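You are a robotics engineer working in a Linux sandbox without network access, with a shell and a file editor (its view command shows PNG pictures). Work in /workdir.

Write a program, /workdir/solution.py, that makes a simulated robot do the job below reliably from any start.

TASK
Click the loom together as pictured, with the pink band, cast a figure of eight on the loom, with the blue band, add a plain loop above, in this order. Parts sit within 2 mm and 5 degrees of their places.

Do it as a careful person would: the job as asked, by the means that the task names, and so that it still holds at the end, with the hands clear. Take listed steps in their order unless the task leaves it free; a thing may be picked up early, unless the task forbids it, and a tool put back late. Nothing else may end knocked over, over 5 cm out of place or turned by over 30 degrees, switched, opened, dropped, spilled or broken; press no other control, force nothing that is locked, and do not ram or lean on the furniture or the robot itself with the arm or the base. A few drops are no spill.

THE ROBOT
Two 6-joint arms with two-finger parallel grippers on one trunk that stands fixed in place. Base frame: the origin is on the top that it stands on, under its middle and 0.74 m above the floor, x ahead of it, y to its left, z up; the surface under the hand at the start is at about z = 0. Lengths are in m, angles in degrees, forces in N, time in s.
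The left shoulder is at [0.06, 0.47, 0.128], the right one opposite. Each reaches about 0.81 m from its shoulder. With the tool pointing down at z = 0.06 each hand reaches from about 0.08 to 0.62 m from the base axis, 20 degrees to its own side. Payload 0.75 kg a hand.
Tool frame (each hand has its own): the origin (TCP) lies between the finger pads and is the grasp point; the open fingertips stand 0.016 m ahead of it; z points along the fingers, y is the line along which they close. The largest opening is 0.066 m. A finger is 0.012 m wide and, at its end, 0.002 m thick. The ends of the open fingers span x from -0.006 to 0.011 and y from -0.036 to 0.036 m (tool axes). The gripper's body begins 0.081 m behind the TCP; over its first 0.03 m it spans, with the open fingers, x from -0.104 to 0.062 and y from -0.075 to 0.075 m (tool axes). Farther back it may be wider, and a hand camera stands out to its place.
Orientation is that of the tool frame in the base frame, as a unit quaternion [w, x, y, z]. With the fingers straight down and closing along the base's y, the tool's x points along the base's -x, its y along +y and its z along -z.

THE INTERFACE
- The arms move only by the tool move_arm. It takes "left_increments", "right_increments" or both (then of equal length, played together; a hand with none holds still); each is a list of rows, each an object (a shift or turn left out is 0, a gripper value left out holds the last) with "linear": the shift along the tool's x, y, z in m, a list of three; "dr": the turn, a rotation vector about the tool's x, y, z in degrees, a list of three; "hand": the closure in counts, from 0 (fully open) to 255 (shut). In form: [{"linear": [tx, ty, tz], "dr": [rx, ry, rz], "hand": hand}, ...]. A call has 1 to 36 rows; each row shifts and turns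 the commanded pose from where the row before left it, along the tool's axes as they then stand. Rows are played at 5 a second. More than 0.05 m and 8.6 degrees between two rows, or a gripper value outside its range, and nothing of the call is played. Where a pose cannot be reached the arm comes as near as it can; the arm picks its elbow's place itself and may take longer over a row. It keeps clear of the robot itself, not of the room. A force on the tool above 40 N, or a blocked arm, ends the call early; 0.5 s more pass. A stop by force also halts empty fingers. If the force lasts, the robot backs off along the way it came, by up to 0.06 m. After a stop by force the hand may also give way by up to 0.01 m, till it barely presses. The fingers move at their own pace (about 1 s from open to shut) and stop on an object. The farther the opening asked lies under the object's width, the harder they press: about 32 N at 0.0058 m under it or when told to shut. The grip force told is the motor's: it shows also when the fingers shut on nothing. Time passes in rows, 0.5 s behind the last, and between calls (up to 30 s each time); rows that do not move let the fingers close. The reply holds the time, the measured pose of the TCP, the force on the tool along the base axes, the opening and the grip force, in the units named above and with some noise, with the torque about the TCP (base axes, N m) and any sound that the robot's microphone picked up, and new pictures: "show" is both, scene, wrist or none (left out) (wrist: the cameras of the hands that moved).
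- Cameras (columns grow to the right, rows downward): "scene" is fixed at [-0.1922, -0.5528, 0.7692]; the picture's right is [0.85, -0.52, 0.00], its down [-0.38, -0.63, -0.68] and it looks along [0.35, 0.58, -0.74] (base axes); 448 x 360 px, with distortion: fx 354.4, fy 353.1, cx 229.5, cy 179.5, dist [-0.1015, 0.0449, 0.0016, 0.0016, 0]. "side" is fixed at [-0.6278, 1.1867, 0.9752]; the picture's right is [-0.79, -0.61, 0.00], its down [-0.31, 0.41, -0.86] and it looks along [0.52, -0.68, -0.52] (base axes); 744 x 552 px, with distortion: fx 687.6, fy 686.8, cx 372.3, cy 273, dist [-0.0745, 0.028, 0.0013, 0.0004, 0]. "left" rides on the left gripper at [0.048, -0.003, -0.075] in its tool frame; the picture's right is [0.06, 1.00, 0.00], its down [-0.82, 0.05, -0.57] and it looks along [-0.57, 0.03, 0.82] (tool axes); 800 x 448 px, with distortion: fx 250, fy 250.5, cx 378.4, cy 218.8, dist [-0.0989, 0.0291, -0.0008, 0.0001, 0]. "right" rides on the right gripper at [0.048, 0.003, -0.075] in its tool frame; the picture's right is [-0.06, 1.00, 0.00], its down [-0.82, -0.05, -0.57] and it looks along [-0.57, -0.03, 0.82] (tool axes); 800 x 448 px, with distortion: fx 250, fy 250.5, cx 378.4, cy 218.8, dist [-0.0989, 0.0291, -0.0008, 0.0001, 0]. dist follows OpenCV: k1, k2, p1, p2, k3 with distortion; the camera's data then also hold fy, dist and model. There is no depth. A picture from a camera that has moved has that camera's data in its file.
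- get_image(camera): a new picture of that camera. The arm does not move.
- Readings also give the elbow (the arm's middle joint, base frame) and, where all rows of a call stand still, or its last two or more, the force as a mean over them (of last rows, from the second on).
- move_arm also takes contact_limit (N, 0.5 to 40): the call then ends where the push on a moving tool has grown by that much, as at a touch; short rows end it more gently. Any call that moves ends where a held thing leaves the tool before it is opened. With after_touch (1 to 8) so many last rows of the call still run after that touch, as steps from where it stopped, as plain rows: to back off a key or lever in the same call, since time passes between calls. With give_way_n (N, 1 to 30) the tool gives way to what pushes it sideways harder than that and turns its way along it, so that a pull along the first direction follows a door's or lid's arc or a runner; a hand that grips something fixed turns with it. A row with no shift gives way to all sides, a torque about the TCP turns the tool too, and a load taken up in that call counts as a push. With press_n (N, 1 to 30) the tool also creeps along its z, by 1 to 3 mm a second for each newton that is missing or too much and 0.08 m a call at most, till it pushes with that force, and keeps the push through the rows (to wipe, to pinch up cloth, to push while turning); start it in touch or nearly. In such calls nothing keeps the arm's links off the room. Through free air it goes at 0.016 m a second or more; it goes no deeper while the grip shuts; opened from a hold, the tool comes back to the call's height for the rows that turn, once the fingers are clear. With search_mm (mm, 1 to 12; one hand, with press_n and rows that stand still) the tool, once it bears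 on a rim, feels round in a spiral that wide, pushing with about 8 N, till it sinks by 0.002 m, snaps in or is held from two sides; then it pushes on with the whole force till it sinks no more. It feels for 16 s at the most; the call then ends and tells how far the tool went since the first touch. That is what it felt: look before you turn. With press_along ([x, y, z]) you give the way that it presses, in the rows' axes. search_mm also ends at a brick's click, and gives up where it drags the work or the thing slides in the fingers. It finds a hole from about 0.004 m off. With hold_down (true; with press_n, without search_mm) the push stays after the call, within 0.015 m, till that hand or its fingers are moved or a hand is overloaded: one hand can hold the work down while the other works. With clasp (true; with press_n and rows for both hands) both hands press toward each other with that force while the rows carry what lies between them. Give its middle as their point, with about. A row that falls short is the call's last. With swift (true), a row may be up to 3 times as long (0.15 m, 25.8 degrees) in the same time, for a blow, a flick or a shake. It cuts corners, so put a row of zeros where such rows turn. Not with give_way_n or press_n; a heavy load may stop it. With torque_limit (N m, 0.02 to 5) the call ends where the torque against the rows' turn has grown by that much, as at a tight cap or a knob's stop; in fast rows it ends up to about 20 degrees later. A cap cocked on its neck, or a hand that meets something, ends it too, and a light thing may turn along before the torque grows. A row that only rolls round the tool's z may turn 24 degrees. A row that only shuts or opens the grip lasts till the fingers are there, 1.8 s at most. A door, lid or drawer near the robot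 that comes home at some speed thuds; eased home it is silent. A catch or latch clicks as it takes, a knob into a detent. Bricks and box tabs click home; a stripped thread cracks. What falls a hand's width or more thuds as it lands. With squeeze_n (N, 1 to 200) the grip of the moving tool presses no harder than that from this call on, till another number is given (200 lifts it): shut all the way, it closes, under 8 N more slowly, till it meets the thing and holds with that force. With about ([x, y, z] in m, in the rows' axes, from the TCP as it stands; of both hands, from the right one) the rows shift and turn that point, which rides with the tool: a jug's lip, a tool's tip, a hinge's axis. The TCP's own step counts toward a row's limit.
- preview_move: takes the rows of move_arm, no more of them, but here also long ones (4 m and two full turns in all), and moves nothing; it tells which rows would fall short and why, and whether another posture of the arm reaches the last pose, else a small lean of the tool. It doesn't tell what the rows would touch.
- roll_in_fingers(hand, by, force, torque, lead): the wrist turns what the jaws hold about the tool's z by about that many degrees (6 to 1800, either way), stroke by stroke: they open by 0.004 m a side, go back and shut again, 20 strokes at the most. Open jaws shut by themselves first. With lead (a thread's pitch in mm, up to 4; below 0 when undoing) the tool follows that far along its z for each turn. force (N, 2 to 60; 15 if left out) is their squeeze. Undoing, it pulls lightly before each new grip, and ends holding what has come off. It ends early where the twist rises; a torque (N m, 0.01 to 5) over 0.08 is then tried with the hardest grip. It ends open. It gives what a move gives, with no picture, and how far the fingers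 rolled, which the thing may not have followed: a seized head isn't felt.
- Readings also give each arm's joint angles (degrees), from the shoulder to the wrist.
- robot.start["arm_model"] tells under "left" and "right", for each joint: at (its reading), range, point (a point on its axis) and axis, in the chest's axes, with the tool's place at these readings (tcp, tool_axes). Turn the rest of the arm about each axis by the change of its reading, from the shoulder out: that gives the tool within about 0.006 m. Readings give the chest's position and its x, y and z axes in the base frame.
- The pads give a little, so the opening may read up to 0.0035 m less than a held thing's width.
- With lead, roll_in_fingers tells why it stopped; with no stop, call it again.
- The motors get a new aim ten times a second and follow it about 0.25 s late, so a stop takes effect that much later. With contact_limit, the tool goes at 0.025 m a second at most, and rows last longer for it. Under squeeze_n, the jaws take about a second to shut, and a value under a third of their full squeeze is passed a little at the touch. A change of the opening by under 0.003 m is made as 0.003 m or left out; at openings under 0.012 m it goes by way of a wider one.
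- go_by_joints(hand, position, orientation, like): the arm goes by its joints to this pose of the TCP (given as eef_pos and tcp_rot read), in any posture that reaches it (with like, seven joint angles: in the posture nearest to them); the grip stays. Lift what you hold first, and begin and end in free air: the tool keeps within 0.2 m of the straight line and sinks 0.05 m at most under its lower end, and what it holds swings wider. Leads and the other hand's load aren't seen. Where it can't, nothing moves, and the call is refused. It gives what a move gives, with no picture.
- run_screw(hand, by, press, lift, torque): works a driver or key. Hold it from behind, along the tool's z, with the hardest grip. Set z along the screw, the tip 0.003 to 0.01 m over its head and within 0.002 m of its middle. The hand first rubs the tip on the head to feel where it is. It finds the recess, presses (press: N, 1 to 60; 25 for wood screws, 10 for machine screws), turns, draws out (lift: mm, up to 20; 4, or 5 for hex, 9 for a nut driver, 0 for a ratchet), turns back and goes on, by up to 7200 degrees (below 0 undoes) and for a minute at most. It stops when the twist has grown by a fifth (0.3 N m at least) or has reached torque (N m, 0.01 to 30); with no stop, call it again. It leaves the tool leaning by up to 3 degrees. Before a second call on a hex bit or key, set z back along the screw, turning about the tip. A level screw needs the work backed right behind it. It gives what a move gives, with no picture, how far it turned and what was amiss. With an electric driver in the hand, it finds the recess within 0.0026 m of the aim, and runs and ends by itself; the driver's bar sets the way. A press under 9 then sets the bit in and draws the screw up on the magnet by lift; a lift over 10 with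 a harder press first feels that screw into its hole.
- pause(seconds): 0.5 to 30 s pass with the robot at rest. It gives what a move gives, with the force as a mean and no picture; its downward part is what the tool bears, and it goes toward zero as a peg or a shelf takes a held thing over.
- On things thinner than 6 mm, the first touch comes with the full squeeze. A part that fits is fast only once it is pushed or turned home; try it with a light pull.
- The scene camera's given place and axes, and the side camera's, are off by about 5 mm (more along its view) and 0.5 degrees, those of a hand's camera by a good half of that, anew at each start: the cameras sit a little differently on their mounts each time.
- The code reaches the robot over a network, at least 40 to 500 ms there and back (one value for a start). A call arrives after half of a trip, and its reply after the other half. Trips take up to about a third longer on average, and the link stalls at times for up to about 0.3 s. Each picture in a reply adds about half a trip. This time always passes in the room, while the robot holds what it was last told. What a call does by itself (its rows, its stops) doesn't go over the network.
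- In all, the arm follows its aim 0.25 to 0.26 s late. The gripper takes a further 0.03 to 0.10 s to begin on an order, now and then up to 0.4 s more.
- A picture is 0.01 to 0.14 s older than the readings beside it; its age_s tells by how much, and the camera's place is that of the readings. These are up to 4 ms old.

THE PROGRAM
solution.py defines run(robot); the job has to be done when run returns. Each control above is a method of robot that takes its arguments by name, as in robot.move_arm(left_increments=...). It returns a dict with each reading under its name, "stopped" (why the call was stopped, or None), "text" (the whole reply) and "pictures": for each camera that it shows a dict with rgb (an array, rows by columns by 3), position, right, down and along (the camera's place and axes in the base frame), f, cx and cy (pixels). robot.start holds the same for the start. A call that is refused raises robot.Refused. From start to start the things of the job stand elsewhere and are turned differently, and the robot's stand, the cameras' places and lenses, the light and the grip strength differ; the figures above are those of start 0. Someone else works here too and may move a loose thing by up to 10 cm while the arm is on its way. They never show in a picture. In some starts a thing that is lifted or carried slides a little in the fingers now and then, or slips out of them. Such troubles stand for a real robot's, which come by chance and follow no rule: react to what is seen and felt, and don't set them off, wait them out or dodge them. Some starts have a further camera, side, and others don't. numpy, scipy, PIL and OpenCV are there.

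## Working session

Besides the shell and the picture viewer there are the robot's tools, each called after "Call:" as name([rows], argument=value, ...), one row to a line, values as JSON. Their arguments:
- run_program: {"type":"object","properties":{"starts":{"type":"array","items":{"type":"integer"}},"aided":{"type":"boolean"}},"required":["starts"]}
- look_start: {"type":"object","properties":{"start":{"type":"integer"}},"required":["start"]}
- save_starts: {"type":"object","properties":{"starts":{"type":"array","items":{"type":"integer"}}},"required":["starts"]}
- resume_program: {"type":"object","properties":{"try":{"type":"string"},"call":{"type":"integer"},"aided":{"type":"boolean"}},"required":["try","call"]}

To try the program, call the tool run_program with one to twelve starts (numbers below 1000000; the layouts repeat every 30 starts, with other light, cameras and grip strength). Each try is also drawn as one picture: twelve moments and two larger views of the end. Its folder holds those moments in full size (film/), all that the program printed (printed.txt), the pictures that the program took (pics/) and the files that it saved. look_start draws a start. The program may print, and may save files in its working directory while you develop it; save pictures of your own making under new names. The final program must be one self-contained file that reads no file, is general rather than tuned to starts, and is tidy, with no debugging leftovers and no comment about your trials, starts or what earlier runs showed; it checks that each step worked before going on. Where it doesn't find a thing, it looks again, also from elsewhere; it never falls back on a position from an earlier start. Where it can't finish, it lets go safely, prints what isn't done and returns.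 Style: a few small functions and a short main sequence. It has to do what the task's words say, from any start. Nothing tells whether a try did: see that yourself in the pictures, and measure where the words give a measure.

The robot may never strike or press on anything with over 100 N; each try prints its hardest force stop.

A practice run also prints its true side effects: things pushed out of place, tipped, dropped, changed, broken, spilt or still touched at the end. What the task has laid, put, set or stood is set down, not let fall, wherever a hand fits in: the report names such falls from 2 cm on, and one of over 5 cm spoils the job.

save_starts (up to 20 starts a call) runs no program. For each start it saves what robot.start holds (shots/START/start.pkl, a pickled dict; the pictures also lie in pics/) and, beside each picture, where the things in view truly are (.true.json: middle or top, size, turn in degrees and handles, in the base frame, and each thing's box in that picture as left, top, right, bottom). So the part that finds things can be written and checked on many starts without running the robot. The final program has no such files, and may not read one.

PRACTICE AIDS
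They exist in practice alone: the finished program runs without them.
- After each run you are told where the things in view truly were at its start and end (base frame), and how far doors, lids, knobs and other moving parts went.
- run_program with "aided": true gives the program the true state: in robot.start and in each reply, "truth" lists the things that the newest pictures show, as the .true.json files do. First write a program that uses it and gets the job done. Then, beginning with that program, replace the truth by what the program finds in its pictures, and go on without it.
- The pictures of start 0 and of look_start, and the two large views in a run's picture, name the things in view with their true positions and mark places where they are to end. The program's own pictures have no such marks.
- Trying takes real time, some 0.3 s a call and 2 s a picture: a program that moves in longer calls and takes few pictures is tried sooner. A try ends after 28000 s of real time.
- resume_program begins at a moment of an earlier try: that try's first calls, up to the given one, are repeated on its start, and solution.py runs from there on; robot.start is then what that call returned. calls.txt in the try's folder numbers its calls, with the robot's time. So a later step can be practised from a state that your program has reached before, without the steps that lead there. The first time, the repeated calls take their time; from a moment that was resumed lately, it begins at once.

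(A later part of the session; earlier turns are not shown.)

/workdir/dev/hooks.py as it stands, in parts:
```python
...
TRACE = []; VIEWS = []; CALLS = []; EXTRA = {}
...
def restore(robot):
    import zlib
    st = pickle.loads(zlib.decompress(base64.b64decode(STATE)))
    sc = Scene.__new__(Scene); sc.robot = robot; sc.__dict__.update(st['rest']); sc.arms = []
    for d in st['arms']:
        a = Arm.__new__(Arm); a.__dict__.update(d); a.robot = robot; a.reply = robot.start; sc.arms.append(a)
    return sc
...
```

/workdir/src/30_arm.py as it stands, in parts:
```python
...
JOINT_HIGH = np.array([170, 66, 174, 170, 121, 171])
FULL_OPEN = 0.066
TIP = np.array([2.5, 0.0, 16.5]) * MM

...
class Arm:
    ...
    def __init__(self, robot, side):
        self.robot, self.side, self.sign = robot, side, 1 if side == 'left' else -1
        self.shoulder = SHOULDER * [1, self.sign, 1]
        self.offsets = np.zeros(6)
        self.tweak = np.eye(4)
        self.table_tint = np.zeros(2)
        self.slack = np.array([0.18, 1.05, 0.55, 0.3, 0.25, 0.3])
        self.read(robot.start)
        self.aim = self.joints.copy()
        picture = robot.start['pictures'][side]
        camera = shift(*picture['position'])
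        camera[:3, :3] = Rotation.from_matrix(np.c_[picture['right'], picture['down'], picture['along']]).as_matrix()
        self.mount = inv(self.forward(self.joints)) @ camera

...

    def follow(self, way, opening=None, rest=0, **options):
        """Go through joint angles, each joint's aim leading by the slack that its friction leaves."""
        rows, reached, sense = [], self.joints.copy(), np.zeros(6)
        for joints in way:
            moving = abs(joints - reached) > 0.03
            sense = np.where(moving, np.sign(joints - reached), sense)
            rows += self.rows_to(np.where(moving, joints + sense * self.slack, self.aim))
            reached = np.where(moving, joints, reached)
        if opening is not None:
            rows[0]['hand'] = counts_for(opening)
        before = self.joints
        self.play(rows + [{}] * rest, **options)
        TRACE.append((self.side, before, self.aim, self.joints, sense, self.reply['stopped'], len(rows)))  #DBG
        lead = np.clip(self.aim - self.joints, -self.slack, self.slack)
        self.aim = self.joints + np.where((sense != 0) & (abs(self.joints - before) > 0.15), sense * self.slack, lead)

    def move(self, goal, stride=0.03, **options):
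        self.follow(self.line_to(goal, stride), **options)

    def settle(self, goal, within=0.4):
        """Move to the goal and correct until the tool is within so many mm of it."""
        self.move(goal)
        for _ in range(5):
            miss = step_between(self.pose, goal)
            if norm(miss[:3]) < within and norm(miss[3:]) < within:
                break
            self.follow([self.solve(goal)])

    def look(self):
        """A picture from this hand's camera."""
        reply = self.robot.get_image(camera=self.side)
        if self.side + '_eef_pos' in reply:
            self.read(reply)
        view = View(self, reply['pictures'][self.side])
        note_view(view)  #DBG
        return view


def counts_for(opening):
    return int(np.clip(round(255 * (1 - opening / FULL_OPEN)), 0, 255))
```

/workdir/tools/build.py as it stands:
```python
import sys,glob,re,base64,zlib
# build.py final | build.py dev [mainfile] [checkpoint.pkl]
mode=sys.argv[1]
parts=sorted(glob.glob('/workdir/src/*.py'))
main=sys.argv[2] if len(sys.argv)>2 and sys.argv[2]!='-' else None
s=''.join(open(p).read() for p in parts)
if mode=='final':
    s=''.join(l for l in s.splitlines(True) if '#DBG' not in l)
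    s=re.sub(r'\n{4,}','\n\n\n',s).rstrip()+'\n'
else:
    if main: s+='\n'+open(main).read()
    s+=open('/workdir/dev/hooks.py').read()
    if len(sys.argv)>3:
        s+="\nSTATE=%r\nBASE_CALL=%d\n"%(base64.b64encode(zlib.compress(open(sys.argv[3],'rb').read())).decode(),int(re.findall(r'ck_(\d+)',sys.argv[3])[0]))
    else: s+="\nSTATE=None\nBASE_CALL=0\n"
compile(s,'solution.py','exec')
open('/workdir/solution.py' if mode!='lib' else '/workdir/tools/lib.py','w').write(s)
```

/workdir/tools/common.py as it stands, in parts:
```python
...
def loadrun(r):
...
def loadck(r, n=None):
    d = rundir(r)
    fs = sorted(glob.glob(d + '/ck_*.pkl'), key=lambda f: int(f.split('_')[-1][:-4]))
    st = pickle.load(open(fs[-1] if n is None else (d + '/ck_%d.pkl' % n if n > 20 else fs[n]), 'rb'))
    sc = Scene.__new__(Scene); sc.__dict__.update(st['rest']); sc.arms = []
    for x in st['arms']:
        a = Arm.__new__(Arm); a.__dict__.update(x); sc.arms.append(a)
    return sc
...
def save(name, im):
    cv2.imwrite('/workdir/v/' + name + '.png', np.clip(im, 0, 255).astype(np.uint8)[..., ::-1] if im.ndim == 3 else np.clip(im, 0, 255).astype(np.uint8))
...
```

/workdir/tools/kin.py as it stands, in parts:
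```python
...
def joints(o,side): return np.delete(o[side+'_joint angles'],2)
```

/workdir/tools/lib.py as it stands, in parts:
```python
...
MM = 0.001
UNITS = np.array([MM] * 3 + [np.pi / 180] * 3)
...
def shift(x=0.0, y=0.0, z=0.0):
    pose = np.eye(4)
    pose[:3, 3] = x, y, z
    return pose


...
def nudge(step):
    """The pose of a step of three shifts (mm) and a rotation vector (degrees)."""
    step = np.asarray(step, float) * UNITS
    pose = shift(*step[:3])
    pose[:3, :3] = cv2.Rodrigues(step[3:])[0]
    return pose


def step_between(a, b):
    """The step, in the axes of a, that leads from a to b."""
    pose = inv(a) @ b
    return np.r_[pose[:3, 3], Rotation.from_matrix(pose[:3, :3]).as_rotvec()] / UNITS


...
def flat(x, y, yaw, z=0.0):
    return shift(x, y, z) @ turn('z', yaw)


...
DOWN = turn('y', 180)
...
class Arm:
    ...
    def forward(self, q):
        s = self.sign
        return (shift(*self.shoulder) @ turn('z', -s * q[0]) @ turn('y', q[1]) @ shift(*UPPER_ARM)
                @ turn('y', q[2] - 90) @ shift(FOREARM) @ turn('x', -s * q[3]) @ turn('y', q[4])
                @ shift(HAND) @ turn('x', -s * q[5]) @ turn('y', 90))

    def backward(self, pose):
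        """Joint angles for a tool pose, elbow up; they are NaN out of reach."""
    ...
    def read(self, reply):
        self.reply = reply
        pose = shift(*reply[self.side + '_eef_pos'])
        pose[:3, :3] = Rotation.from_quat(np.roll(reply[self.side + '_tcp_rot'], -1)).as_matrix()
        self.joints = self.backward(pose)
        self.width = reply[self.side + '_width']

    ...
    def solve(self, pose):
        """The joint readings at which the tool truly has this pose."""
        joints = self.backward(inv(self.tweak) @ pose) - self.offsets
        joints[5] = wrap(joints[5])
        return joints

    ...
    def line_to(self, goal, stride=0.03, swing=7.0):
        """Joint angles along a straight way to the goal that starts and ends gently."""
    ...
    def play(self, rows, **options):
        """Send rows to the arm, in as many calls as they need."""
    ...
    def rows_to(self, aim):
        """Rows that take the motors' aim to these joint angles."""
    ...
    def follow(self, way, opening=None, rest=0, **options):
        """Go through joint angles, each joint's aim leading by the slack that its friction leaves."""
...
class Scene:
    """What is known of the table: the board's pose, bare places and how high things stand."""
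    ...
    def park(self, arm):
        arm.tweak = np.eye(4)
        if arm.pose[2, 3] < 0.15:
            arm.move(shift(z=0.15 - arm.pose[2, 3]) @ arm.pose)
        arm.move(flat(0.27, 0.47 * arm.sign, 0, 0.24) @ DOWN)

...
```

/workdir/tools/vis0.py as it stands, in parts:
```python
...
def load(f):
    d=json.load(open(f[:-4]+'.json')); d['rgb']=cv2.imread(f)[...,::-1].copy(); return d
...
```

```bash
cd /workdir && cat > dev/m2.py <<'EOF'
def run(robot):
    sc = restore(robot)
    a = sc.arms[1]
    rng = np.random.default_rng(1)
    for k in range(8):
        goal = sc.board @ flat(rng.uniform(-0.05, 0.1), rng.uniform(-0.25, 0.0), rng.uniform(-60, 60), rng.uniform(0.07, 0.12)) @ DOWN
        a.follow(a.line_to(goal))
        want = a.solve(goal); aim0 = a.aim.copy()
        print('move', k, a.joints - want, step_between(goal, a.pose)[:3])
        for i in range(3):
            a.read(robot.pause(seconds=0.5)); print('     ', a.joints - want, step_between(goal, a.pose)[:3])
        for i in range(3):
            a.follow([want], rest=2); print('  fix', a.joints - want, step_between(goal, a.pose)[:3])
        a.read(robot.pause(seconds=3)); print('   3s', a.joints - want, step_between(goal, a.pose)[:3])
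EOF
python3 tools/build.py dev dev/m2.py runs/007_start0/ck_58.pkl; head -5 runs/007_start0/calls.txt; tail -3 runs/007_start0/calls.txt
```

```text
1 3.0 s move_arm
2 6.8 s move_arm
3 8.6 s move_arm
4 8.6 s get_image
5 11.2 s move_arm
56 99.0 s get_image
57 100.6 s move_arm
58 104.4 s move_arm
```

Call:
resume_program(try="007_start0", call=58)

```text
start 0: the program ran to its end; ended at 206 s after 64 calls; force stops 0; side effects: none; picture: runs/008_start0/film.png
truly, at the start (base frame, m): cross piece middle [0.259, -0.112, 0.005], turned -147.0 degrees; cross piece middle [0.063, -0.325, 0.005], turned 63.0 degrees; cross piece middle [0.353, -0.039, 0.005], turned -43.0 degrees; cross piece middle [0.254, -0.192, 0.005], turned 102.0 degrees; peg bar middle [0.09, 0.2, 0.004], turned 172.0 degrees; peg bar middle [0.325, 0.124, 0.004], turned -117.0 degrees; peg bar middle [0.196, 0.273, 0.004], turned -77.0 degrees; peg bar middle [0.254, 0.211, 0.004], turned 84.0 degrees; loom board middle [0.185, -0.03, 0.009], turned -90.0 degrees; cast-on chart middle [0.449, -0.25, 0.089], turned -90.0 degrees; leaflet middle [0.505, 0.191, 0.133], turned -93.0 degrees
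truly, at the end (base frame, m): cross piece middle [0.259, -0.112, 0.005], turned -147.0 degrees; cross piece middle [0.063, -0.325, 0.005], turned 63.0 degrees; cross piece middle [0.353, -0.039, 0.005], turned -43.0 degrees; cross piece middle [0.254, -0.192, 0.005], turned 102.0 degrees; peg bar middle [0.09, 0.2, 0.004], turned 172.0 degrees; peg bar middle [0.325, 0.124, 0.004], turned -117.0 degrees; peg bar middle [0.196, 0.273, 0.004], turned -77.0 degrees; peg bar middle [0.254, 0.211, 0.004], turned 84.0 degrees; loom board middle [0.185, -0.03, 0.009], turned -90.0 degrees; cast-on chart middle [0.449, -0.25, 0.089], turned -90.0 degrees; leaflet middle [0.505, 0.191, 0.133], turned -93.0 degrees
 [-0.71  0.75  0.36]
      [ 0.24  0.32 -0.43 -0.72  0.36  0.28] [-0.51  0.98  0.16]
      [ 0.25  0.29 -0.41 -0.71  0.25  0.17] [-0.4   1.26  0.06]
      [ 0.25  0.37 -0.61 -0.71  0.37  0.16] [-0.35  1.89 -0.34]
  fix [-0.18 -0.02 -0.14  0.81  0.03 -0.14] [ 1.36  0.52 -0.87]
  fix [ 0.13 -0.15  0.17 -0.69 -0.25  0.29] [-1.33  0.15 -0.22]
  fix [-0.1   0.22 -0.29  0.52  0.38 -0.32] [0.95 0.01 0.16]
   3s [-0.12  0.33 -0.62  0.53  0.59 -0.35] [ 0.94  0.99 -0.65]
move 4 [ 0.18 -0.83  0.32 -0.69 -0.27  0.4 ] [-1.16  0.02 -3.03]
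      [ 0.2  -0.87  0.4  -0.83 -0.3   0.6 ] [-1.57 -0.21 -2.91]
      [ 0.15 -0.88  0.36 -0.69 -0.26  0.48] [-1.41 -0.17 -3.13]
      [ 0.14 -0.9   0.38 -0.69 -0.26  0.47] [-1.47 -0.25 -3.13]
  fix [-0.08  0.56 -0.1   0.67  0.09 -0.43] [ 1.51 -0.59  2.53]
  fix [ 0.21 -0.66  0.25 -0.68 -0.14  0.54] [-1.04 -0.18 -2.44]
  fix [-0.29  0.47 -0.1   0.54  0.06 -0.57] [0.1  0.02 2.05]
   3s [-0.26  0.49 -0.26  0.54  0.08 -0.54] [0.53 0.82 1.46]
move 5 [ 0.05  0.12 -0.01 -0.07  0.06 -0.01] [ 0.13 -0.1   0.59]
      [-0.03  0.15 -0.1  -0.06  0.1  -0.08] [-0.37 -0.08  0.39]
      [-0.13  0.14 -0.13  0.    0.05 -0.1 ] [-0.88  0.04  0.19]
      [-0.12  0.17 -0.2   0.01  0.09 -0.09] [-0.97  0.24 -0.01]
  fix [-0.09 -0.42  0.1  -0.03 -0.19 -0.04] [-0.59 -0.19 -1.88]
  fix [ 0.12  0.25 -0.02  0.41  0.1   0.35] [1.84 0.91 1.31]
  fix [-0.02 -0.22 -0.3  -0.35 -0.17  0.14] [-2.27  1.19 -2.72]
   3s [ 0.06 -0.29 -0.46 -0.49 -0.17  0.15] [-2.75  1.87 -3.89]
move 6 [ 0.12  0.31  0.    0.28  0.27 -0.02] [2.21 0.07 2.38]
      [ 0.18  0.48 -0.28  0.28  0.39  0.03] [2.   1.14 2.28]
      [ 0.23  0.49 -0.33  0.17  0.37  0.12] [1.87 1.41 2.1 ]
      [ 0.25  0.51 -0.39  0.18  0.41  0.13] [1.85 1.61 2.  ]
  fix [-0.14  0.07 -0.01 -0.37 -0.27 -0.5 ] [-2.39 -0.56  0.53]
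  fix [-0.02 -0.04  0.05  0.58  0.34  0.17] [ 2.24 -0.19 -0.06]
  fix [ 0.14 -0.05  0.12 -0.63 -0.52  0.13] [-1.51  0.46  0.18]
   3s [ 0.17  0.   -0.04 -0.68 -0.57  0.29] [-2.   1.3 -0.2]
move 7 [ 0.09  0.22 -0.39  0.04  0.64  0.32] [ 0.85 -0.12 -0.21]
      [ 0.11  0.2  -0.39  0.06  0.54  0.34] [ 1.02  0.28 -0.31]
      [ 0.16  0.2  -0.41  0.06  0.56  0.39] [ 1.41  0.4  -0.41]
      [ 0.17  0.25 -0.5   0.06  0.61  0.39] [ 1.4   0.69 -0.51]
  fix [-0.05 -0.05  0.3  -0.35 -0.35 -0.21] [-1.4  -0.76  1.09]
  fix [ 0.14  0.12 -0.39  0.5   0.36  0.21] [ 2.45  1.39 -0.97]
  fix [-0.1   0.04  0.17 -0.38 -0.2  -0.14] [-1.89 -0.78  1.18]
   3s [-0.15 -0.12  0.35 -0.35 -0.33 -0.2 ] [-2.07 -1.18  0.78]
cpu 0
```

```bash
cd /workdir && cat > dev/m3.py <<'EOF'
def run(robot):
    sc = Scene(robot)
    rng = np.random.default_rng(1)
    L = EXTRA['id'] = []
    for a in sc.arms[::-1]:
        def go(way, rest=0):
            rows = []
            for q in way: rows += a.rows_to(q)
            a.play(rows + [{}] * rest); L.append((a.side, a.reply['t'], a.aim.copy(), a.joints.copy(), len(rows) + rest, a.reply[a.side + '_joint angles'], a.reply[a.side + '_wrist_force']))
        def wait(s):
            a.read(robot.pause(seconds=s)); L.append((a.side, a.reply['t'], a.aim.copy(), a.joints.copy(), 0, a.reply[a.side + '_joint angles'], a.reply[a.side + '_wrist_force']))
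        wait(2); wait(5)
        for goal in (flat(0.2, 0.15 * a.sign, 0, 0.1) @ DOWN, flat(0.25, -0.02 * a.sign, 40, 0.08) @ DOWN)[:2 if a.sign < 0 else 1]:
            go(a.line_to(goal)); q0 = a.solve(goal)
            for s in (0.5, 0.5, 1, 2, 4, 8, 16): wait(s)
            for k in range(14):
                go([q0 + rng.uniform(-1, 1, 6) * [1, 2, 2, 1.5, 1.5, 1.5] * (1 if k % 3 else 0.4)])
                for s in (0.5, 1, 2) + ((6,) if k % 4 == 0 else ()): wait(s)
        go(a.line_to(flat(0.27, 0.47 * a.sign, 0, 0.24) @ DOWN))
EOF
python3 tools/build.py dev dev/m3.py
```

```text
(no output)
```

Call:
run_program(starts=[0,7])

```text
start 0: the program ran to its end; ended at 470 s after 210 calls; force stops 0; side effects: none; picture: runs/009_start0/film.png
truly, at the start (base frame, m): cross piece middle [0.259, -0.112, 0.005], turned -147.0 degrees; cross piece middle [0.063, -0.325, 0.005], turned 63.0 degrees; cross piece middle [0.353, -0.039, 0.005], turned -43.0 degrees; cross piece middle [0.254, -0.192, 0.005], turned 102.0 degrees; peg bar middle [0.09, 0.2, 0.004], turned 172.0 degrees; peg bar middle [0.325, 0.124, 0.004], turned -117.0 degrees; peg bar middle [0.196, 0.273, 0.004], turned -77.0 degrees; peg bar middle [0.254, 0.211, 0.004], turned 84.0 degrees; loom board middle [0.185, -0.03, 0.009], turned -90.0 degrees; cast-on chart middle [0.449, -0.25, 0.089], turned -90.0 degrees; leaflet middle [0.505, 0.191, 0.133], turned -93.0 degrees
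truly, at the end (base frame, m): cross piece middle [0.259, -0.112, 0.005], turned -147.0 degrees; cross piece middle [0.063, -0.325, 0.005], turned 63.0 degrees; cross piece middle [0.353, -0.039, 0.005], turned -43.0 degrees; cross piece middle [0.254, -0.192, 0.005], turned 102.0 degrees; peg bar middle [0.09, 0.2, 0.004], turned 172.0 degrees; peg bar middle [0.325, 0.124, 0.004], turned -117.0 degrees; peg bar middle [0.196, 0.273, 0.004], turned -77.0 degrees; peg bar middle [0.254, 0.211, 0.004], turned 84.0 degrees; loom board middle [0.185, -0.03, 0.009], turned -90.0 degrees; cast-on chart middle [0.449, -0.25, 0.089], turned -90.0 degrees; notebook middle [0.485, -0.59, 0.007], turned -82.0 degrees; leaflet middle [0.505, 0.191, 0.133], turned -93.0 degrees
cpu 0

start 7: the program ran to its end; ended at 534 s after 210 calls; force stops 0; side effects: none; picture: runs/009_start7/film.png
truly, at the start (base frame, m): cross piece middle [0.171, -0.223, 0.005], turned -178.0 degrees; cross piece middle [0.117, -0.347, 0.005], turned -79.0 degrees; cross piece middle [0.322, -0.272, 0.005], turned -39.0 degrees; cross piece middle [0.364, 0.039, 0.005], turned 118.0 degrees; peg bar middle [0.151, 0.063, 0.004], turned 28.0 degrees; peg bar middle [0.185, 0.221, 0.004], turned 73.0 degrees; peg bar middle [0.33, 0.158, 0.004], turned 137.0 degrees; peg bar middle [0.167, -0.115, 0.004], turned 90.0 degrees; loom board middle [0.285, -0.08, 0.009], turned -90.0 degrees; cast-on chart middle [0.549, -0.3, 0.089], turned -90.0 degrees; leaflet middle [0.548, 0.187, 0.133], turned -79.0 degrees; notebook middle [0.585, -0.64, 0.007], turned -82.0 degrees
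truly, at the end (base frame, m): cross piece middle [0.171, -0.223, 0.005], turned -178.0 degrees; cross piece middle [0.117, -0.347, 0.005], turned -79.0 degrees; cross piece middle [0.322, -0.272, 0.005], turned -39.0 degrees; cross piece middle [0.364, 0.039, 0.005], turned 118.0 degrees; peg bar middle [0.151, 0.063, 0.004], turned 28.0 degrees; peg bar middle [0.185, 0.221, 0.004], turned 73.0 degrees; peg bar middle [0.33, 0.158, 0.004], turned 137.0 degrees; peg bar middle [0.167, -0.115, 0.004], turned 90.0 degrees; loom board middle [0.285, -0.08, 0.009], turned -90.0 degrees; cast-on chart middle [0.549, -0.3, 0.089], turned -90.0 degrees; leaflet middle [0.548, 0.187, 0.133], turned -79.0 degrees; notebook middle [0.585, -0.64, 0.007], turned -82.0 degrees
cpu 0
```

```bash
cd /workdir && python3 -c "import matplotlib; print(matplotlib.__version__)"; cat > tools/t9.py <<'EOF'
from common import *
ims=[]
for r in ('009_start0','009_start7'):
    log,V=loadrun(r); L=[l for l in log['extra']['id'] if l[0]=='right']
    im=np.full((6*130,1500,3),255,np.uint8); t0=L[0][1]; T=L[-1][1]-t0
    for j in range(6):
        y0=65+130*j
        for d in(-1,0,1): cv2.line(im,(0,y0-d*40),(1500,y0-d*40),(200,200,200) if d else (120,120,120))
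        prev=None
        for l in L:
            p=(int((l[1]-t0)/T*1490),int(y0-40*(l[3][j]-l[2][j])))
            if l[4]==0 and prev: cv2.line(im,prev,p,(0,0,255),1,cv2.LINE_AA)
            cv2.circle(im,p,2,(255,0,0) if l[4] else (0,0,0),-1); prev=p
    ims.append(im)
    if r.endswith('0'):
        for l in L[:30]: print(l[1],l[4],l[3]-l[2],l[6])
save('a',ims[0]); save('b',ims[1])
EOF
python3 tools/t9.py
```

```text
2.6 0 [-0.01 -0.02  0.01 -0.    0.01 -0.01] [-0.7, -0.5, -0.5]
8.2 0 [-0.04 -0.04  0.13  0.07 -0.18 -0.03] [0.7, 0.1, 0.4]
10.6 9 [-0.2   0.95 -0.61 -0.01  0.53 -0.2 ] [2.1, 3.9, 0.0]
11.6 0 [-0.13  0.95 -0.52 -0.06  0.55 -0.1 ] [2.4, 3.0, -0.3]
12.7 0 [-0.17  0.94 -0.49 -0.06  0.53 -0.14] [1.9, 2.8, -0.1]
14.3 0 [-0.15  0.89 -0.43 -0.06  0.51 -0.13] [1.7, 2.9, -0.5]
16.9 0 [-0.14  0.83 -0.35 -0.06  0.5  -0.12] [1.1, 2.1, -0.7]
21.4 0 [ 0.01  0.72 -0.25 -0.17  0.46 -0.03] [1.3, 2.8, -0.4]
30.0 0 [ 0.08  0.54 -0.12 -0.24  0.36  0.06] [1.4, 2.0, 0.2]
46.6 0 [ 0.05  0.24 -0.01 -0.2   0.19  0.02] [0.2, 1.7, 0.0]
47.3 1 [ 0.08 -0.39  0.44 -0.62  0.49  0.22] [-1.1, -3.0, -0.4]
48.4 0 [ 0.08 -0.43  0.43 -0.41  0.38  0.24] [-1.1, -2.7, -0.4]
50.0 0 [ 0.05 -0.43  0.34 -0.36  0.36  0.19] [-0.8, -0.8, -0.7]
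52.5 0 [ 0.04 -0.46  0.28 -0.31  0.35  0.16] [0.0, -2.4, -0.1]
59.1 0 [ 0.06 -0.45  0.18 -0.32  0.18  0.18] [-0.3, -2.0, 0.0]
59.9 1 [-0.16  0.67 -0.41 -0.07 -0.32 -0.04] [2.6, 3.6, 0.0]
61.0 0 [-0.01  0.65 -0.21 -0.33 -0.22  0.1 ] [2.2, 3.3, -0.5]
62.5 0 [-0.    0.59 -0.13 -0.33 -0.24  0.11] [2.2, 2.1, 0.1]
65.1 0 [ 0.01  0.52 -0.06 -0.33 -0.24  0.01] [1.0, 2.4, -0.8]
65.8 1 [ 0.23 -0.83  0.44 -0.52  0.48  0.23] [-0.8, -3.2, -0.9]
66.9 0 [ 0.21 -0.82  0.38 -0.47  0.42  0.18] [-1.7, -2.8, -0.3]
68.5 0 [ 0.16 -0.79  0.26 -0.46  0.51  0.13] [-0.7, -2.0, -1.0]
71.0 0 [ 0.14 -0.72  0.13 -0.41  0.47  0.21] [-1.1, -2.4, 0.4]
71.9 1 [-0.    0.83 -0.34 -0.29 -0.21 -0.13] [2.8, 3.5, -1.1]
73.0 0 [ 0.11  0.73 -0.24 -0.38 -0.    0.14] [0.7, 1.0, -1.5]
74.6 0 [ 0.11  0.7  -0.22 -0.38  0.01  0.14] [1.3, 2.0, -0.5]
77.1 0 [ 0.13  0.64 -0.18 -0.38  0.04  0.16] [1.0, 1.9, -1.0]
77.9 1 [-0.11 -0.59 -0.03 -0.13  0.52 -0.15] [-0.9, -2.7, 0.0]
79.0 0 [-0.09 -0.57 -0.06 -0.13  0.53 -0.12] [-1.2, -1.6, -0.2]
80.5 0 [-0.08 -0.52 -0.14 -0.13  0.56 -0.12] [-0.2, -2.1, -0.2]Traceback (most recent call last):
  File "<string>", line 1, in <module>
    import matplotlib; print(matplotlib.__version__)
    ^^^^^^^^^^^^^^^^^
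ModuleNotFoundError: No module named 'matplotlib'
```

View /workdir/v/a.png

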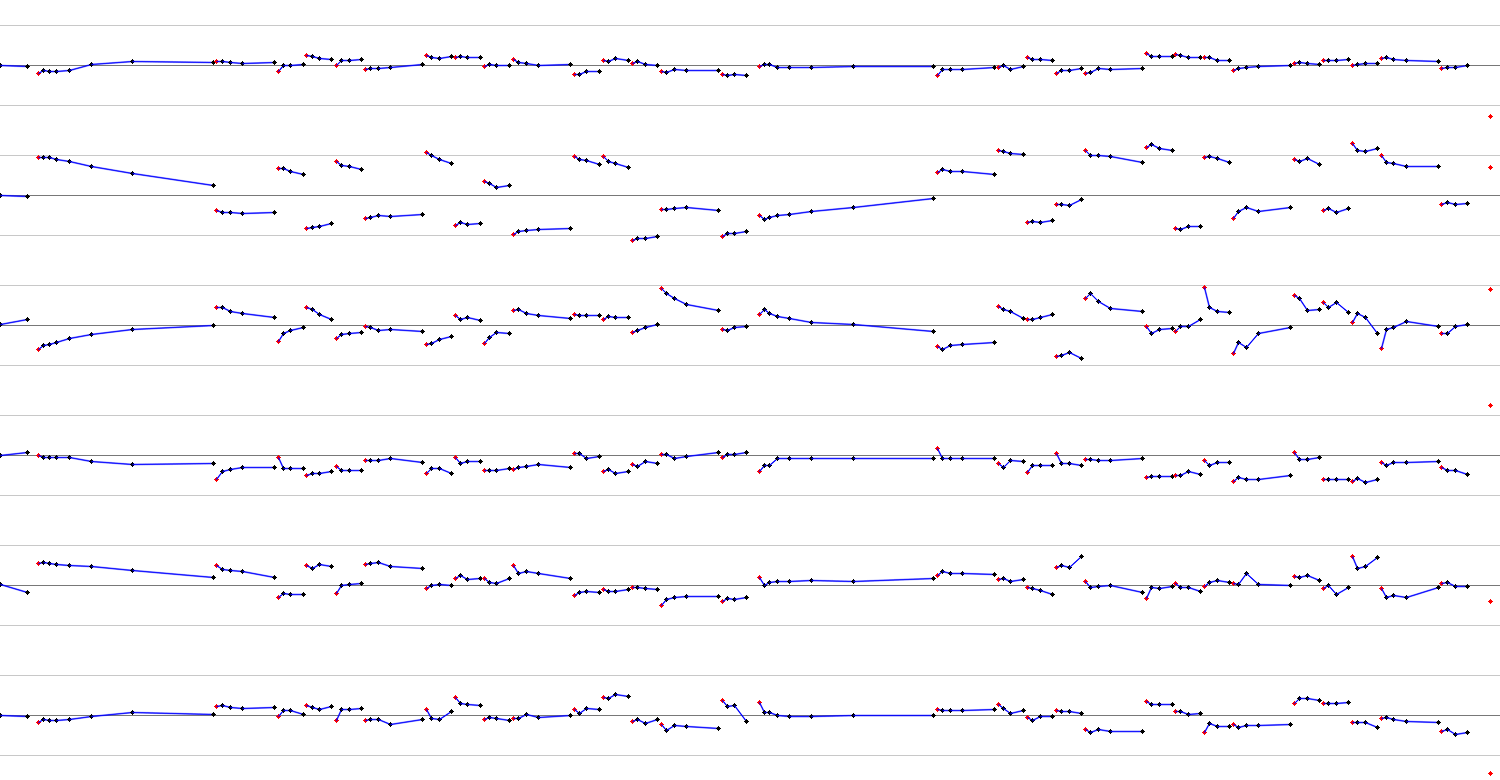

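```bash
cd /workdir && cat > tools/t10.py <<'EOF'
from common import *
def jac(a,q):
    P=a.forward(q); J=[]
    for e in np.eye(6):
        s=step_between(P,a.forward(q+e*0.01))*UNITS/np.radians(0.01); J.append(np.r_[P[:3,:3]@s[:3],P[:3,:3]@s[3:]])
    return np.array(J).T
sc=loadck('007_start0')
for r in ('009_start0','009_start7'):
    log,V=loadrun(r); C=log['calls']; Lall=log['extra']['id']
    for a in sc.arms[::-1]:
        s=a.side
        idx=[i for i,l in enumerate(Lall) if l[0]==s]; L=[Lall[i] for i in idx]
        qd=np.array([np.delete(l[5],2) for l in L]); qi=np.array([l[3] for l in L]); aim=np.array([l[2] for l in L]); t=np.array([l[1] for l in L]); n=np.array([l[4] for l in L])
        print(r,s,'direct-ik mean',(qd-qi).mean(0),'std',(qd-qi).std(0))
        dp=np.array([step_between(a.forward(x),a.forward(y)) for x,y in zip(qd,qi)]); print('   pose diff',dp.mean(0),dp.std(0))
        tau=np.array([jac(a,q).T@np.r_[C[i][2][s+'_wrist_force'],C[i][2][s+'_wrist_torque']] for i,q in zip(idx,qd)])
        m=(n==0); e=aim-qd
        for j in range(6):
            A=np.c_[np.radians(e[m,j]),np.ones(m.sum())]; c=np.linalg.lstsq(A,tau[m,j],rcond=None)[0]
            def sim(x):
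                q=aim[0,j]+x[2]; out=[]; 
                for i in range(len(L)):
                    am=aim[i,j]+x[2]; dt=t[i]-(t[i-1] if i else 0)
                    if n[i]: dt=0.3
                    q=np.clip(q,am-x[0],am+x[0]); q=am+(q-am)*np.exp(-dt*x[1]); out.append(q-qd[i,j])
                return np.array(out)[:-1]
            f=least_squares(sim,[a.slack[j],0.05,0])
            print('   J%d kp %.1f  tau0 %.2f resid %.2f | slack %.2f creep %.3f bias %.2f rms %.3f (moves %.3f)'%(j+1,c[0],c[1],(A@c-tau[m,j]).std(),*f.x,f.fun.std(),f.fun[n[:-1]>0].std()))
EOF
python3 tools/t10.py
```

```text
009_start0 right direct-ik mean [-0.01  0.02  0.03  0.04 -0.02 -0.07] std [0.04 0.05 0.08 0.06 0.08 0.07]
   pose diff [-0.14 -0.02 -0.3   0.   -0.05  0.05] [0.22 0.27 0.26 0.06 0.05 0.06]
   J1 kp -2.7  tau0 -0.02 resid 0.24 | slack 0.16 creep 0.091 bias 0.02 rms 0.073 (moves 0.076)
   J2 kp -14.5  tau0 0.09 resid 0.43 | slack 0.96 creep 0.042 bias 0.12 rms 0.185 (moves 0.176)
   J3 kp -95.0  tau0 -0.04 resid 0.58 | slack 0.51 creep 0.116 bias 0.07 rms 0.180 (moves 0.210)
   J4 kp -4.4  tau0 0.01 resid 0.11 | slack 0.18 creep 0.079 bias -0.22 rms 0.147 (moves 0.142)
   J5 kp -27.6  tau0 -0.03 resid 0.48 | slack 0.22 creep 0.048 bias 0.06 rms 0.193 (moves 0.199)
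   J6 kp -2.2  tau0 0.00 resid 0.02 | slack 0.29 creep 0.086 bias -0.06 rms 0.106 (moves 0.092)
009_start0 left direct-ik mean [-0.01  0.02  0.02  0.04 -0.04 -0.07] std [0.04 0.05 0.05 0.05 0.06 0.07]
   pose diff [-0.06  0.03 -0.22 -0.01 -0.04 -0.04] [0.21 0.21 0.25 0.06 0.06 0.06]
   J1 kp -11.6  tau0 -0.01 resid 0.17 | slack 0.20 creep 0.165 bias -0.01 rms 0.070 (moves 0.072)
   J2 kp -14.9  tau0 -0.05 resid 0.32 | slack 0.89 creep 0.020 bias 0.24 rms 0.088 (moves 0.082)
   J3 kp -96.9  tau0 -0.07 resid 0.45 | slack 0.52 creep 0.097 bias 0.06 rms 0.125 (moves 0.128)
   J4 kp -2.0  tau0 0.01 resid 0.09 | slack 0.15 creep 0.147 bias -0.24 rms 0.118 (moves 0.095)
   J5 kp -30.5  tau0 -0.09 resid 0.38 | slack 0.24 creep 0.012 bias 0.05 rms 0.136 (moves 0.158)
   J6 kp -1.2  tau0 0.00 resid 0.02 | slack 0.28 creep 0.003 bias 0.01 rms 0.141 (moves 0.157)
009_start7 right direct-ik mean [-0.    0.03  0.01  0.03 -0.   -0.06] std [0.04 0.05 0.07 0.05 0.08 0.05]
   pose diff [-0.1  -0.02 -0.3  -0.01 -0.05  0.05] [0.23 0.24 0.32 0.06 0.06 0.06]
   J1 kp -1.8  tau0 0.03 resid 0.24 | slack 0.14 creep 0.118 bias 0.15 rms 0.183 (moves 0.188)
   J2 kp -13.4  tau0 -0.11 resid 0.41 | slack 0.94 creep 0.049 bias 0.58 rms 0.520 (moves 0.516)
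   J3 kp -16.2  tau0 0.10 resid 0.71 | slack 0.42 creep 0.106 bias -0.24 rms 0.501 (moves 0.508)
   J4 kp -0.9  tau0 0.02 resid 0.10 | slack 0.17 creep 0.046 bias -0.62 rms 0.140 (moves 0.131)
   J5 kp -17.3  tau0 -0.03 resid 0.48 | slack 0.24 creep 0.025 bias 0.19 rms 0.330 (moves 0.327)
   J6 kp -0.2  tau0 -0.00 resid 0.02 | slack 0.23 creep 0.196 bias 0.30 rms 0.258 (moves 0.271)
009_start7 left direct-ik mean [-0.02  0.04  0.01  0.05 -0.02 -0.08] std [0.04 0.04 0.05 0.06 0.07 0.08]
   pose diff [-0.05  0.01 -0.29  0.01 -0.05 -0.05] [0.22 0.24 0.23 0.07 0.06 0.07]
   J1 kp -14.2  tau0 -0.07 resid 0.19 | slack 0.18 creep 0.077 bias 0.09 rms 0.129 (moves 0.126)
   J2 kp -11.5  tau0 0.02 resid 0.31 | slack 0.84 creep 0.034 bias 0.04 rms 0.239 (moves 0.244)
   J3 kp -79.8  tau0 -0.16 resid 0.59 | slack 0.49 creep 0.146 bias 0.07 rms 0.238 (moves 0.228)
   J4 kp 0.2  tau0 -0.01 resid 0.10 | slack 0.16 creep 0.128 bias -0.27 rms 0.145 (moves 0.141)
   J5 kp -16.3  tau0 -0.08 resid 0.44 | slack 0.26 creep 0.033 bias -0.15 rms 0.159 (moves 0.180)
   J6 kp -1.3  tau0 0.00 resid 0.02 | slack 0.20 creep 0.062 bias 0.20 rms 0.206 (moves 0.210)
```

```bash
cd /workdir && cat > tools/t11.py <<'EOF'
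from common import *
sc=loadck('007_start0')
for r in ('009_start0','009_start7'):
    log,V=loadrun(r); C=log['calls']; Lall=log['extra']['id']
    st=pickle.load(open('/workdir/shots/%s/start.pkl'%r.split('start')[1],'rb'))
    for a in sc.arms[::-1]:
        s=a.side
        L=[l for l in Lall if l[0]==s][:-1]
        qd=np.array([np.delete(l[5],2) for l in L]); qi=np.array([l[3] for l in L]); aim=np.array([l[2] for l in L]); t=np.array([l[1] for l in L]); n=np.array([l[4] for l in L])
        P=[a.forward(q) for q in aim]; P0=P[0]
        def sim(x,show=False):
            E=P0@nudge(x[:6])@inv(P0); am=np.array([a.backward(E@p) for p in P])+x[18:24]; q=qi[0].copy(); out=[]
            for i in range(len(L)):
                dt=0.3 if n[i] else (t[i]-t[i-1] if i else 0)
                q=np.clip(q,am[i]-x[6:12],am[i]+x[6:12]); q=am[i]+(q-am[i])*np.exp(-dt*x[12:18]); out.append(q-qi[i])
            return np.r_[np.ravel(out),x[:6]*0.1,x[18:]*1]
        f=least_squares(sim,np.r_[np.zeros(6),0.17,0.9,0.5,0.17,0.24,0.25,[0.08]*6,np.zeros(6)])
        res=f.fun[:-12].reshape(-1,6)
        print(r,s,st[s+'_tcp_rot'],'E',f.x[:6],'\n  slack',f.x[6:12],'creep',f.x[12:18],'bias',f.x[18:],'\n  rms',res.std(0))
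        if r.endswith('0') and s=='left':
            for i in range(len(L)):
                if n[i]: print('     step',aim[i]-aim[i-1],' lag',aim[i]-qi[i+1],'res',res[i+1])
EOF
python3 tools/t11.py
```

```text
009_start0 right [-0.004, -0.001, 1.0, -0.006] E [-0.22  0.13 -2.74  0.13 -0.24  0.02] 
  slack [0.15 0.92 0.5  0.17 0.23 0.28] creep [0.08 0.04 0.08 0.05 0.05 0.07] bias [-0.01  0.17  0.39  0.02 -0.37 -0.13] 
  rms [0.08 0.14 0.19 0.14 0.2  0.12]
009_start0 left [-0.003, 0.0, 1.0, 0.003] E [-0.16 -0.26 -0.56 -0.05 -0.29 -0.01] 
  slack [0.16 0.9  0.51 0.14 0.25 0.3 ] creep [0.13 0.02 0.09 0.08 0.02 0.01] bias [ 0.    0.18  0.11  0.01  0.13 -0.05] 
  rms [0.08 0.07 0.13 0.1  0.15 0.16]
     step [ 17.28   3.36  33.13  -0.04 -36.97  17.27]  lag [ 0.11  0.49  0.48  0.19 -0.52  0.14] res [-0.03 -0.15  0.07  0.01 -0.18 -0.06]
     step [-0.24  0.78  0.41 -0.17  0.17 -0.14]  lag [-0.09  0.61  0.27  0.25 -0.1   0.06] res [ 0.04 -0.03 -0.08  0.07 -0.07  0.07]
     step [ 0.   -0.77 -2.35  0.15  1.24 -0.5 ]  lag [-0.03 -0.26 -0.64  0.42  0.33 -0.16] res [-0.01  0.02 -0.15  0.03  0.17  0.23]
     step [ 0.73 -0.24  0.77  1.23 -2.86  0.05]  lag [ 0.22 -0.5   0.21  0.38 -0.26 -0.06] res [ 0.09  0.02 -0.16 -0.05  0.08  0.27]
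     step [-0.1  -0.15  1.72 -1.09  1.82  0.75]  lag [-0.05 -0.5   0.4   0.38  0.12 -0.05] res [-0.03  0.13 -0.01  0.19 -0.03 -0.25]
     step [-0.67  1.42 -2.45 -0.29 -0.75 -0.23]  lag [-0.12  0.68 -0.52  0.08 -0.18 -0.12] res [ 0.02  0.03 -0.03 -0.11  0.17 -0.09]
     step [-0.47 -2.15  2.14 -0.18  1.26  0.38]  lag [-0.19 -1.08  0.29  0.25  0.16  0.18] res [-0.04  0.03 -0.12  0.07  0.01 -0.02]
     step [ 1.03  1.48 -0.09  0.08 -0.54 -0.61]  lag [ 0.15  0.48  0.15  0.33 -0.4  -0.44] res [ 0.02  0.05 -0.01  0.03 -0.06 -0.05]
     step [-1.14  1.48 -0.    1.08 -0.25  0.63]  lag [-0.16  0.59  0.12  0.33 -0.44  0.32] res [-0.03 -0.06  0.05 -0.09 -0.1   0.11]
     step [-0.08 -3.1   0.54 -0.61 -1.11  1.02]  lag [-0.2  -1.28  0.43  0.29 -0.33  0.11] res [-0.07 -0.17  0.02  0.11  0.01 -0.09]
     step [ 0.66  1.27 -1.27  0.05  0.76 -1.8 ]  lag [-0.02  0.32 -0.43  0.42  0.11 -0.71] res [-0.15  0.    0.05  0.12 -0.04 -0.31]
     step [-0.63 -1.32 -0.66 -0.15  0.12  1.81]  lag [-0.19 -1.05 -0.13  0.19 -0.23  0.23] res [-0.04 -0.02  0.36  0.01 -0.38  0.02]
     step [ 1.82  2.49  1.92  0.92  1.46 -2.8 ]  lag [ 0.17  0.62  0.26  0.36  0.28 -0.52] res [ 0.02 -0.02 -0.15 -0.06  0.13 -0.13]
     step [-1.21 -1.41 -1.34 -0.92 -1.6   1.15]  lag [ 0.03 -0.83 -0.52  0.04 -0.22  0.42] res [ 0.17 -0.01 -0.03 -0.14  0.12  0.22]
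     step [-0.12 -1.39  1.61  0.33  0.61 -1.12]  lag [-0.01 -1.14  0.26  0.44  0.3  -0.52] res [ 0.12 -0.03 -0.15  0.02  0.14 -0.13]
009_start7 right [-0.004, -0.001, 1.0, -0.002] E [ 0.88  0.71 -6.96 -0.01 -0.54  0.54] 
  slack [0.15 0.93 0.59 0.17 0.19 0.21] creep [ 0.17  0.05 -0.01  0.04 -0.04  0.06] bias [ 0.07  0.34  1.15 -0.14 -0.79 -0.4 ] 
  rms [0.14 0.42 0.44 0.12 0.26 0.17]
009_start7 left [-0.004, 0.001, 1.0, 0.006] E [ 0.06  0.24 -0.42  0.07 -0.32 -0.16] 
  slack [0.2  0.83 0.49 0.14 0.27 0.2 ] creep [0.1  0.04 0.16 0.02 0.05 0.04] bias [-0.01  0.01 -0.07 -0.06  0.18 -0.11] 
  rms [0.12 0.24 0.23 0.11 0.16 0.19]
```

```bash
cd /workdir && cat > tools/t12.py <<'EOF'
from common import *
sc=loadck('007_start0')
for r in ('009_start7',):
    log,V=loadrun(r); C=log['calls']; Lall=log['extra']['id']
    a=sc.arms[1]; s=a.side
    L=[l for l in Lall if l[0]==s]
    for i,l in enumerate(L[:-1]):
        if l[4]: print('%5.1f %2d'%(l[1]-L[i-1][1],l[4]),'step',l[2]-L[i-1][2],' lag',l[2]-np.delete(L[i+1][5],2),' cart',step_between(a.forward(L[i+1][3]),a.forward(l[2])))
    print(L[10][2],L[-2][2])
EOF
python3 tools/t12.py
```

```text
  3.3 12 step [ 39.02  -3.82  27.48  -0.01 -24.17  39.14]  lag [-0.33  0.2   0.76  0.5  -0.56 -0.33]  cart [ 0.97 -2.63  5.77  0.34  0.69  0.11]
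  1.3  1 step [ 0.01  0.72 -0.57  0.54 -0.23 -0.09]  lag [-0.42  0.32 -0.01  0.74 -0.18 -0.82]  cart [-0.43  0.45  1.8  -0.15  0.76 -0.1 ]
  1.1  1 step [ 0.65 -1.08  0.77 -1.96  0.99  0.21]  lag [-0.27 -0.86  0.46  0.38  0.   -0.71]  cart [ 0.06 -2.27 -3.16 -0.55  0.18 -0.31]
  1.1  1 step [-1.    1.52 -0.99  1.28 -1.86 -0.41]  lag [-0.47  0.55 -0.43  0.96 -0.16 -0.82]  cart [-1.1   2.41  1.76 -0.27  0.85  0.11]
  1.1  1 step [ 0.1  -1.53  1.19 -0.12  1.08  0.87]  lag [-0.37 -1.08  0.66  0.74  0.02 -0.35]  cart [ 1.36 -2.92 -3.49 -0.59  0.47  0.25]
  1.1  1 step [ 1.16  1.28 -0.24 -0.41 -1.    0.83]  lag [-0.01  0.2   0.22  0.63 -0.08 -0.52]  cart [ 2.67 -0.15  2.71  0.04  0.72 -0.26]
  1.1  1 step [-0.89 -2.44  0.33  1.5   1.36 -0.16]  lag [-0.5  -1.44  0.25  1.03  0.18 -0.68]  cart [ 0.88 -1.04 -7.15 -1.28  0.56  0.18]
  1.1  1 step [-0.4   1.58 -0.56 -1.36 -0.17 -0.83]  lag [-0.1   0.35 -0.31  0.47 -0.09 -0.21]  cart [ 0.35  2.29  0.63 -0.24  0.43  0.  ]
  1.1  1 step [ 0.55 -1.01  1.42  0.55 -0.14  0.34]  lag [-0.04 -0.76  0.32  0.83 -0.03 -0.27]  cart [ 2.63 -0.54 -2.94 -0.76  0.54  0.12]
  1.1  1 step [-0.89  2.24 -0.63  0.83 -0.96  0.15]  lag [-0.23  0.38 -0.41  0.76 -0.08 -0.12]  cart [ 0.43  2.61  0.79 -0.34  0.69  0.38]
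  1.1  1 step [ 0.46 -1.95 -0.16 -0.43  1.38 -0.94]  lag [-0.28 -1.57 -0.17  0.63  0.19 -0.66]  cart [  0.11   1.12 -10.2   -1.79  -0.06  -0.19]
  1.1  1 step [-0.2  -1.3   0.01  0.23  0.55 -0.62]  lag [-0.48 -1.77  0.04  0.66  0.15 -0.58]  cart [ -0.57  -0.41 -10.42  -1.74  -0.06   0.05]
  1.1  1 step [-0.12  2.53  0.64  0.73 -2.06  0.6 ]  lag [-0.3   0.36  0.28  0.69  0.09 -0.18]  cart [ 1.35 -1.76  4.    0.51  0.98  0.33]
  1.0  1 step [ 0.89 -0.68 -1.08 -1.96  1.26  0.56]  lag [-0.11 -0.32 -0.5   0.53  0.35 -0.33]  cart [ 0.03  2.12 -4.32 -0.62  0.3  -0.05]
  1.1  1 step [ 0.34  1.67  0.5  -0.19  0.6  -1.37]  lag [ 0.02  0.64 -0.    0.44  0.45 -0.59]  cart [ 2.44 -0.9   3.91  0.83  0.8  -0.6 ]
  2.7  9 step [  1.78  32.72 -49.78   0.76  14.07 -36.7 ]  lag [ 0.01  0.46 -0.78  0.6   0.12 -0.29]  cart [-0.74  3.41  0.57 -0.55  0.17 -0.38]
  1.1  1 step [ 0.27 -0.7   0.52 -0.4  -0.15 -0.22]  lag [ 0.07 -0.74  0.14  0.6  -0.23 -0.31]  cart [ 0.38  2.53 -6.17 -0.9  -0.51 -0.31]
  1.1  1 step [ 0.12 -0.59 -0.94 -1.08 -0.56 -0.02]  lag [-0.01 -1.23  0.1   0.62 -0.59 -0.23]  cart [ -0.92   3.02 -10.51  -1.34  -1.17  -0.18]
  1.1  1 step [-1.17  1.82 -0.06  2.16  1.17  0.03]  lag [-0.28 -0.11  0.64  0.98 -0.72 -0.1 ]  cart [ 0.49  0.87  2.3  -0.91  0.32  0.2 ]
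  1.3  1 step [ 1.08 -0.32  0.97 -0.87 -0.41 -0.16]  lag [ 0.1  -0.63  0.82  0.51 -0.43 -0.26]  cart [ 2.86  1.44 -0.62 -0.51  0.07 -0.35]
  1.1  1 step [ 0.7  -1.24 -1.47 -1.09 -0.78  1.15]  lag [-0.   -1.87  1.35  0.42 -1.2  -0.  ]  cart [ 0.56  1.03 -9.75 -1.24 -1.29  0.02]
  1.0  1 step [-0.6  -0.46  0.48  1.04  1.22 -0.92]  lag [-0.3  -2.23  1.42  0.76 -0.28 -0.53]  cart [  2.9   -1.92 -12.74  -1.23  -0.46  -0.05]
  1.1  1 step [-0.33  2.03  0.86  0.08 -0.56 -0.03]  lag [-0.22 -0.5   1.68  0.64 -1.14 -0.05]  cart [ 3.07 -1.    4.16 -0.5   0.53  0.13]
  1.1  1 step [-0.85 -1.73 -1.23 -0.4  -0.5   0.39]  lag [-0.27 -2.33  0.35  0.44 -0.64  0.14]  cart [ -2.43   0.39 -19.14  -1.73  -1.92   0.47]
  1.2  1 step [1.72 2.29 2.03 1.34 0.85 1.02]  lag [ 0.15 -0.34  0.98  0.78 -0.49 -0.14]  cart [ 4.32  2.45  2.37 -0.6   0.57 -0.16]
  1.1  1 step [-0.79 -1.1  -1.84 -0.79 -0.64 -1.69]  lag [ 0.16 -1.64 -0.46  0.39 -0.12 -0.03]  cart [ -2.16   3.73 -17.23  -1.5   -1.77  -0.2 ]
  1.0  1 step [-0.14  1.14 -0.14  0.82  0.42 -0.61]  lag [ 0.02 -0.4  -0.2   0.71 -0.   -0.05]  cart [ 0.38  2.9  -3.77 -0.81 -0.12 -0.08]
  1.1  1 step [ 0.92 -1.53  0.    0.23 -1.2   1.75]  lag [ 0.24 -1.93 -0.    0.64 -0.5   0.21]  cart [ -0.5    6.08 -17.31  -1.76  -1.66  -0.08]
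  1.0  1 step [-1.18  0.22  0.39 -0.63  0.99 -0.13]  lag [-0.04 -1.41  0.19  0.41  0.19 -0.02]  cart [  0.92   0.79 -12.11  -0.74  -0.69   0.04]
  1.1  1 step [ 0.5   0.95  0.52 -0.98 -0.18  0.75]  lag [ 0.06 -0.27  0.4   0.63 -0.09  0.13]  cart [ 2.5   1.82 -0.5  -0.4   0.39  0.12]
[ 66.38   3.92 110.69   0.54  65.32  66.28] [69.06 38.23 62.2  -0.57 80.11 30.13]
```

```bash
cd /workdir && python3 - <<'EOF'
import re
s=open('src/30_arm.py').read()
old=s[s.index('    def follow(self'):s.index('    def look(self)')]
new='''    def follow(self, way, opening=None, rest=0, **options):
        """Go through joint angles, each joint's aim leading by the slack that its friction leaves."""
        rows, reached, sense = [], self.joints.copy(), np.zeros(6)
        for joints in way:
            moving = abs(joints - reached) > STILL
            sense = np.where(moving, np.sign(joints - reached), sense)
            rows += self.rows_to(np.where(moving, joints, reached) + sense * SLACK)
            reached = np.where(moving, joints, reached)
        if opening is not None:
            rows[0]['hand'] = counts_for(opening)
        before = self.joints  #DBG
        self.play(rows + [{}] * rest, **options)
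        TRACE.append((self.side, before, self.aim, self.joints, sense, self.reply['stopped'], len(rows)))  #DBG
        self.aim = self.joints + np.clip(self.aim - self.joints, -SLACK, SLACK)

    def move(self, goal, stride=0.03, **options):
        self.follow(self.line_to(goal, stride), **options)

    def settle(self, goal, within=0.4):
        """Move to the goal and correct until the tool is within so many mm of it."""
        self.move(goal)
        for _ in range(5):
            miss = step_between(self.pose, goal)
            if norm(miss[:3]) < within and norm(miss[3:]) < within:
                break
            self.follow([self.solve(goal)])

'''
s=s.replace(old,new).replace("        self.slack = np.array([0.18, 1.05, 0.55, 0.3, 0.25, 0.3])\n","")
s=s.replace("FULL_OPEN = 0.066\n","SLACK = np.array([0.12, 0.8, 0.42, 0.12, 0.18, 0.2])\nSTILL = np.array([0.025, 0.03, 0.03, 0.05, 0.05, 0.1])\nFULL_OPEN = 0.066\n")
open('src/30_arm.py','w').write(s)
EOF
cat > dev/m2.py <<'EOF'
def run(robot):
    sc = Scene(robot)
    for a in sc.arms: sc.park(a)
    a = sc.arms[1]
    rng = np.random.default_rng(1)
    for k in range(8):
        goal = flat(rng.uniform(0.15, 0.3), rng.uniform(-0.2, 0.02), rng.uniform(-60, 60), rng.uniform(0.07, 0.09)) @ DOWN
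        def rep(n, g): print(n, (a.pose - g)[:3, 3] * 1e3, a.joints - a.solve(g), 'lead', a.aim - a.joints)
        a.move(goal); rep('move', goal)
        for i in range(4):
            a.follow([a.solve(goal)], rest=k % 2); rep('  fix', goal)
        for d in (8, 16, 20):
            g = shift(z=-d * MM) @ goal
            a.move(g, 0.004, rest=k % 2); rep('  down', g)
EOF
python3 tools/build.py dev dev/m2.py
```

```text
(no output)
```

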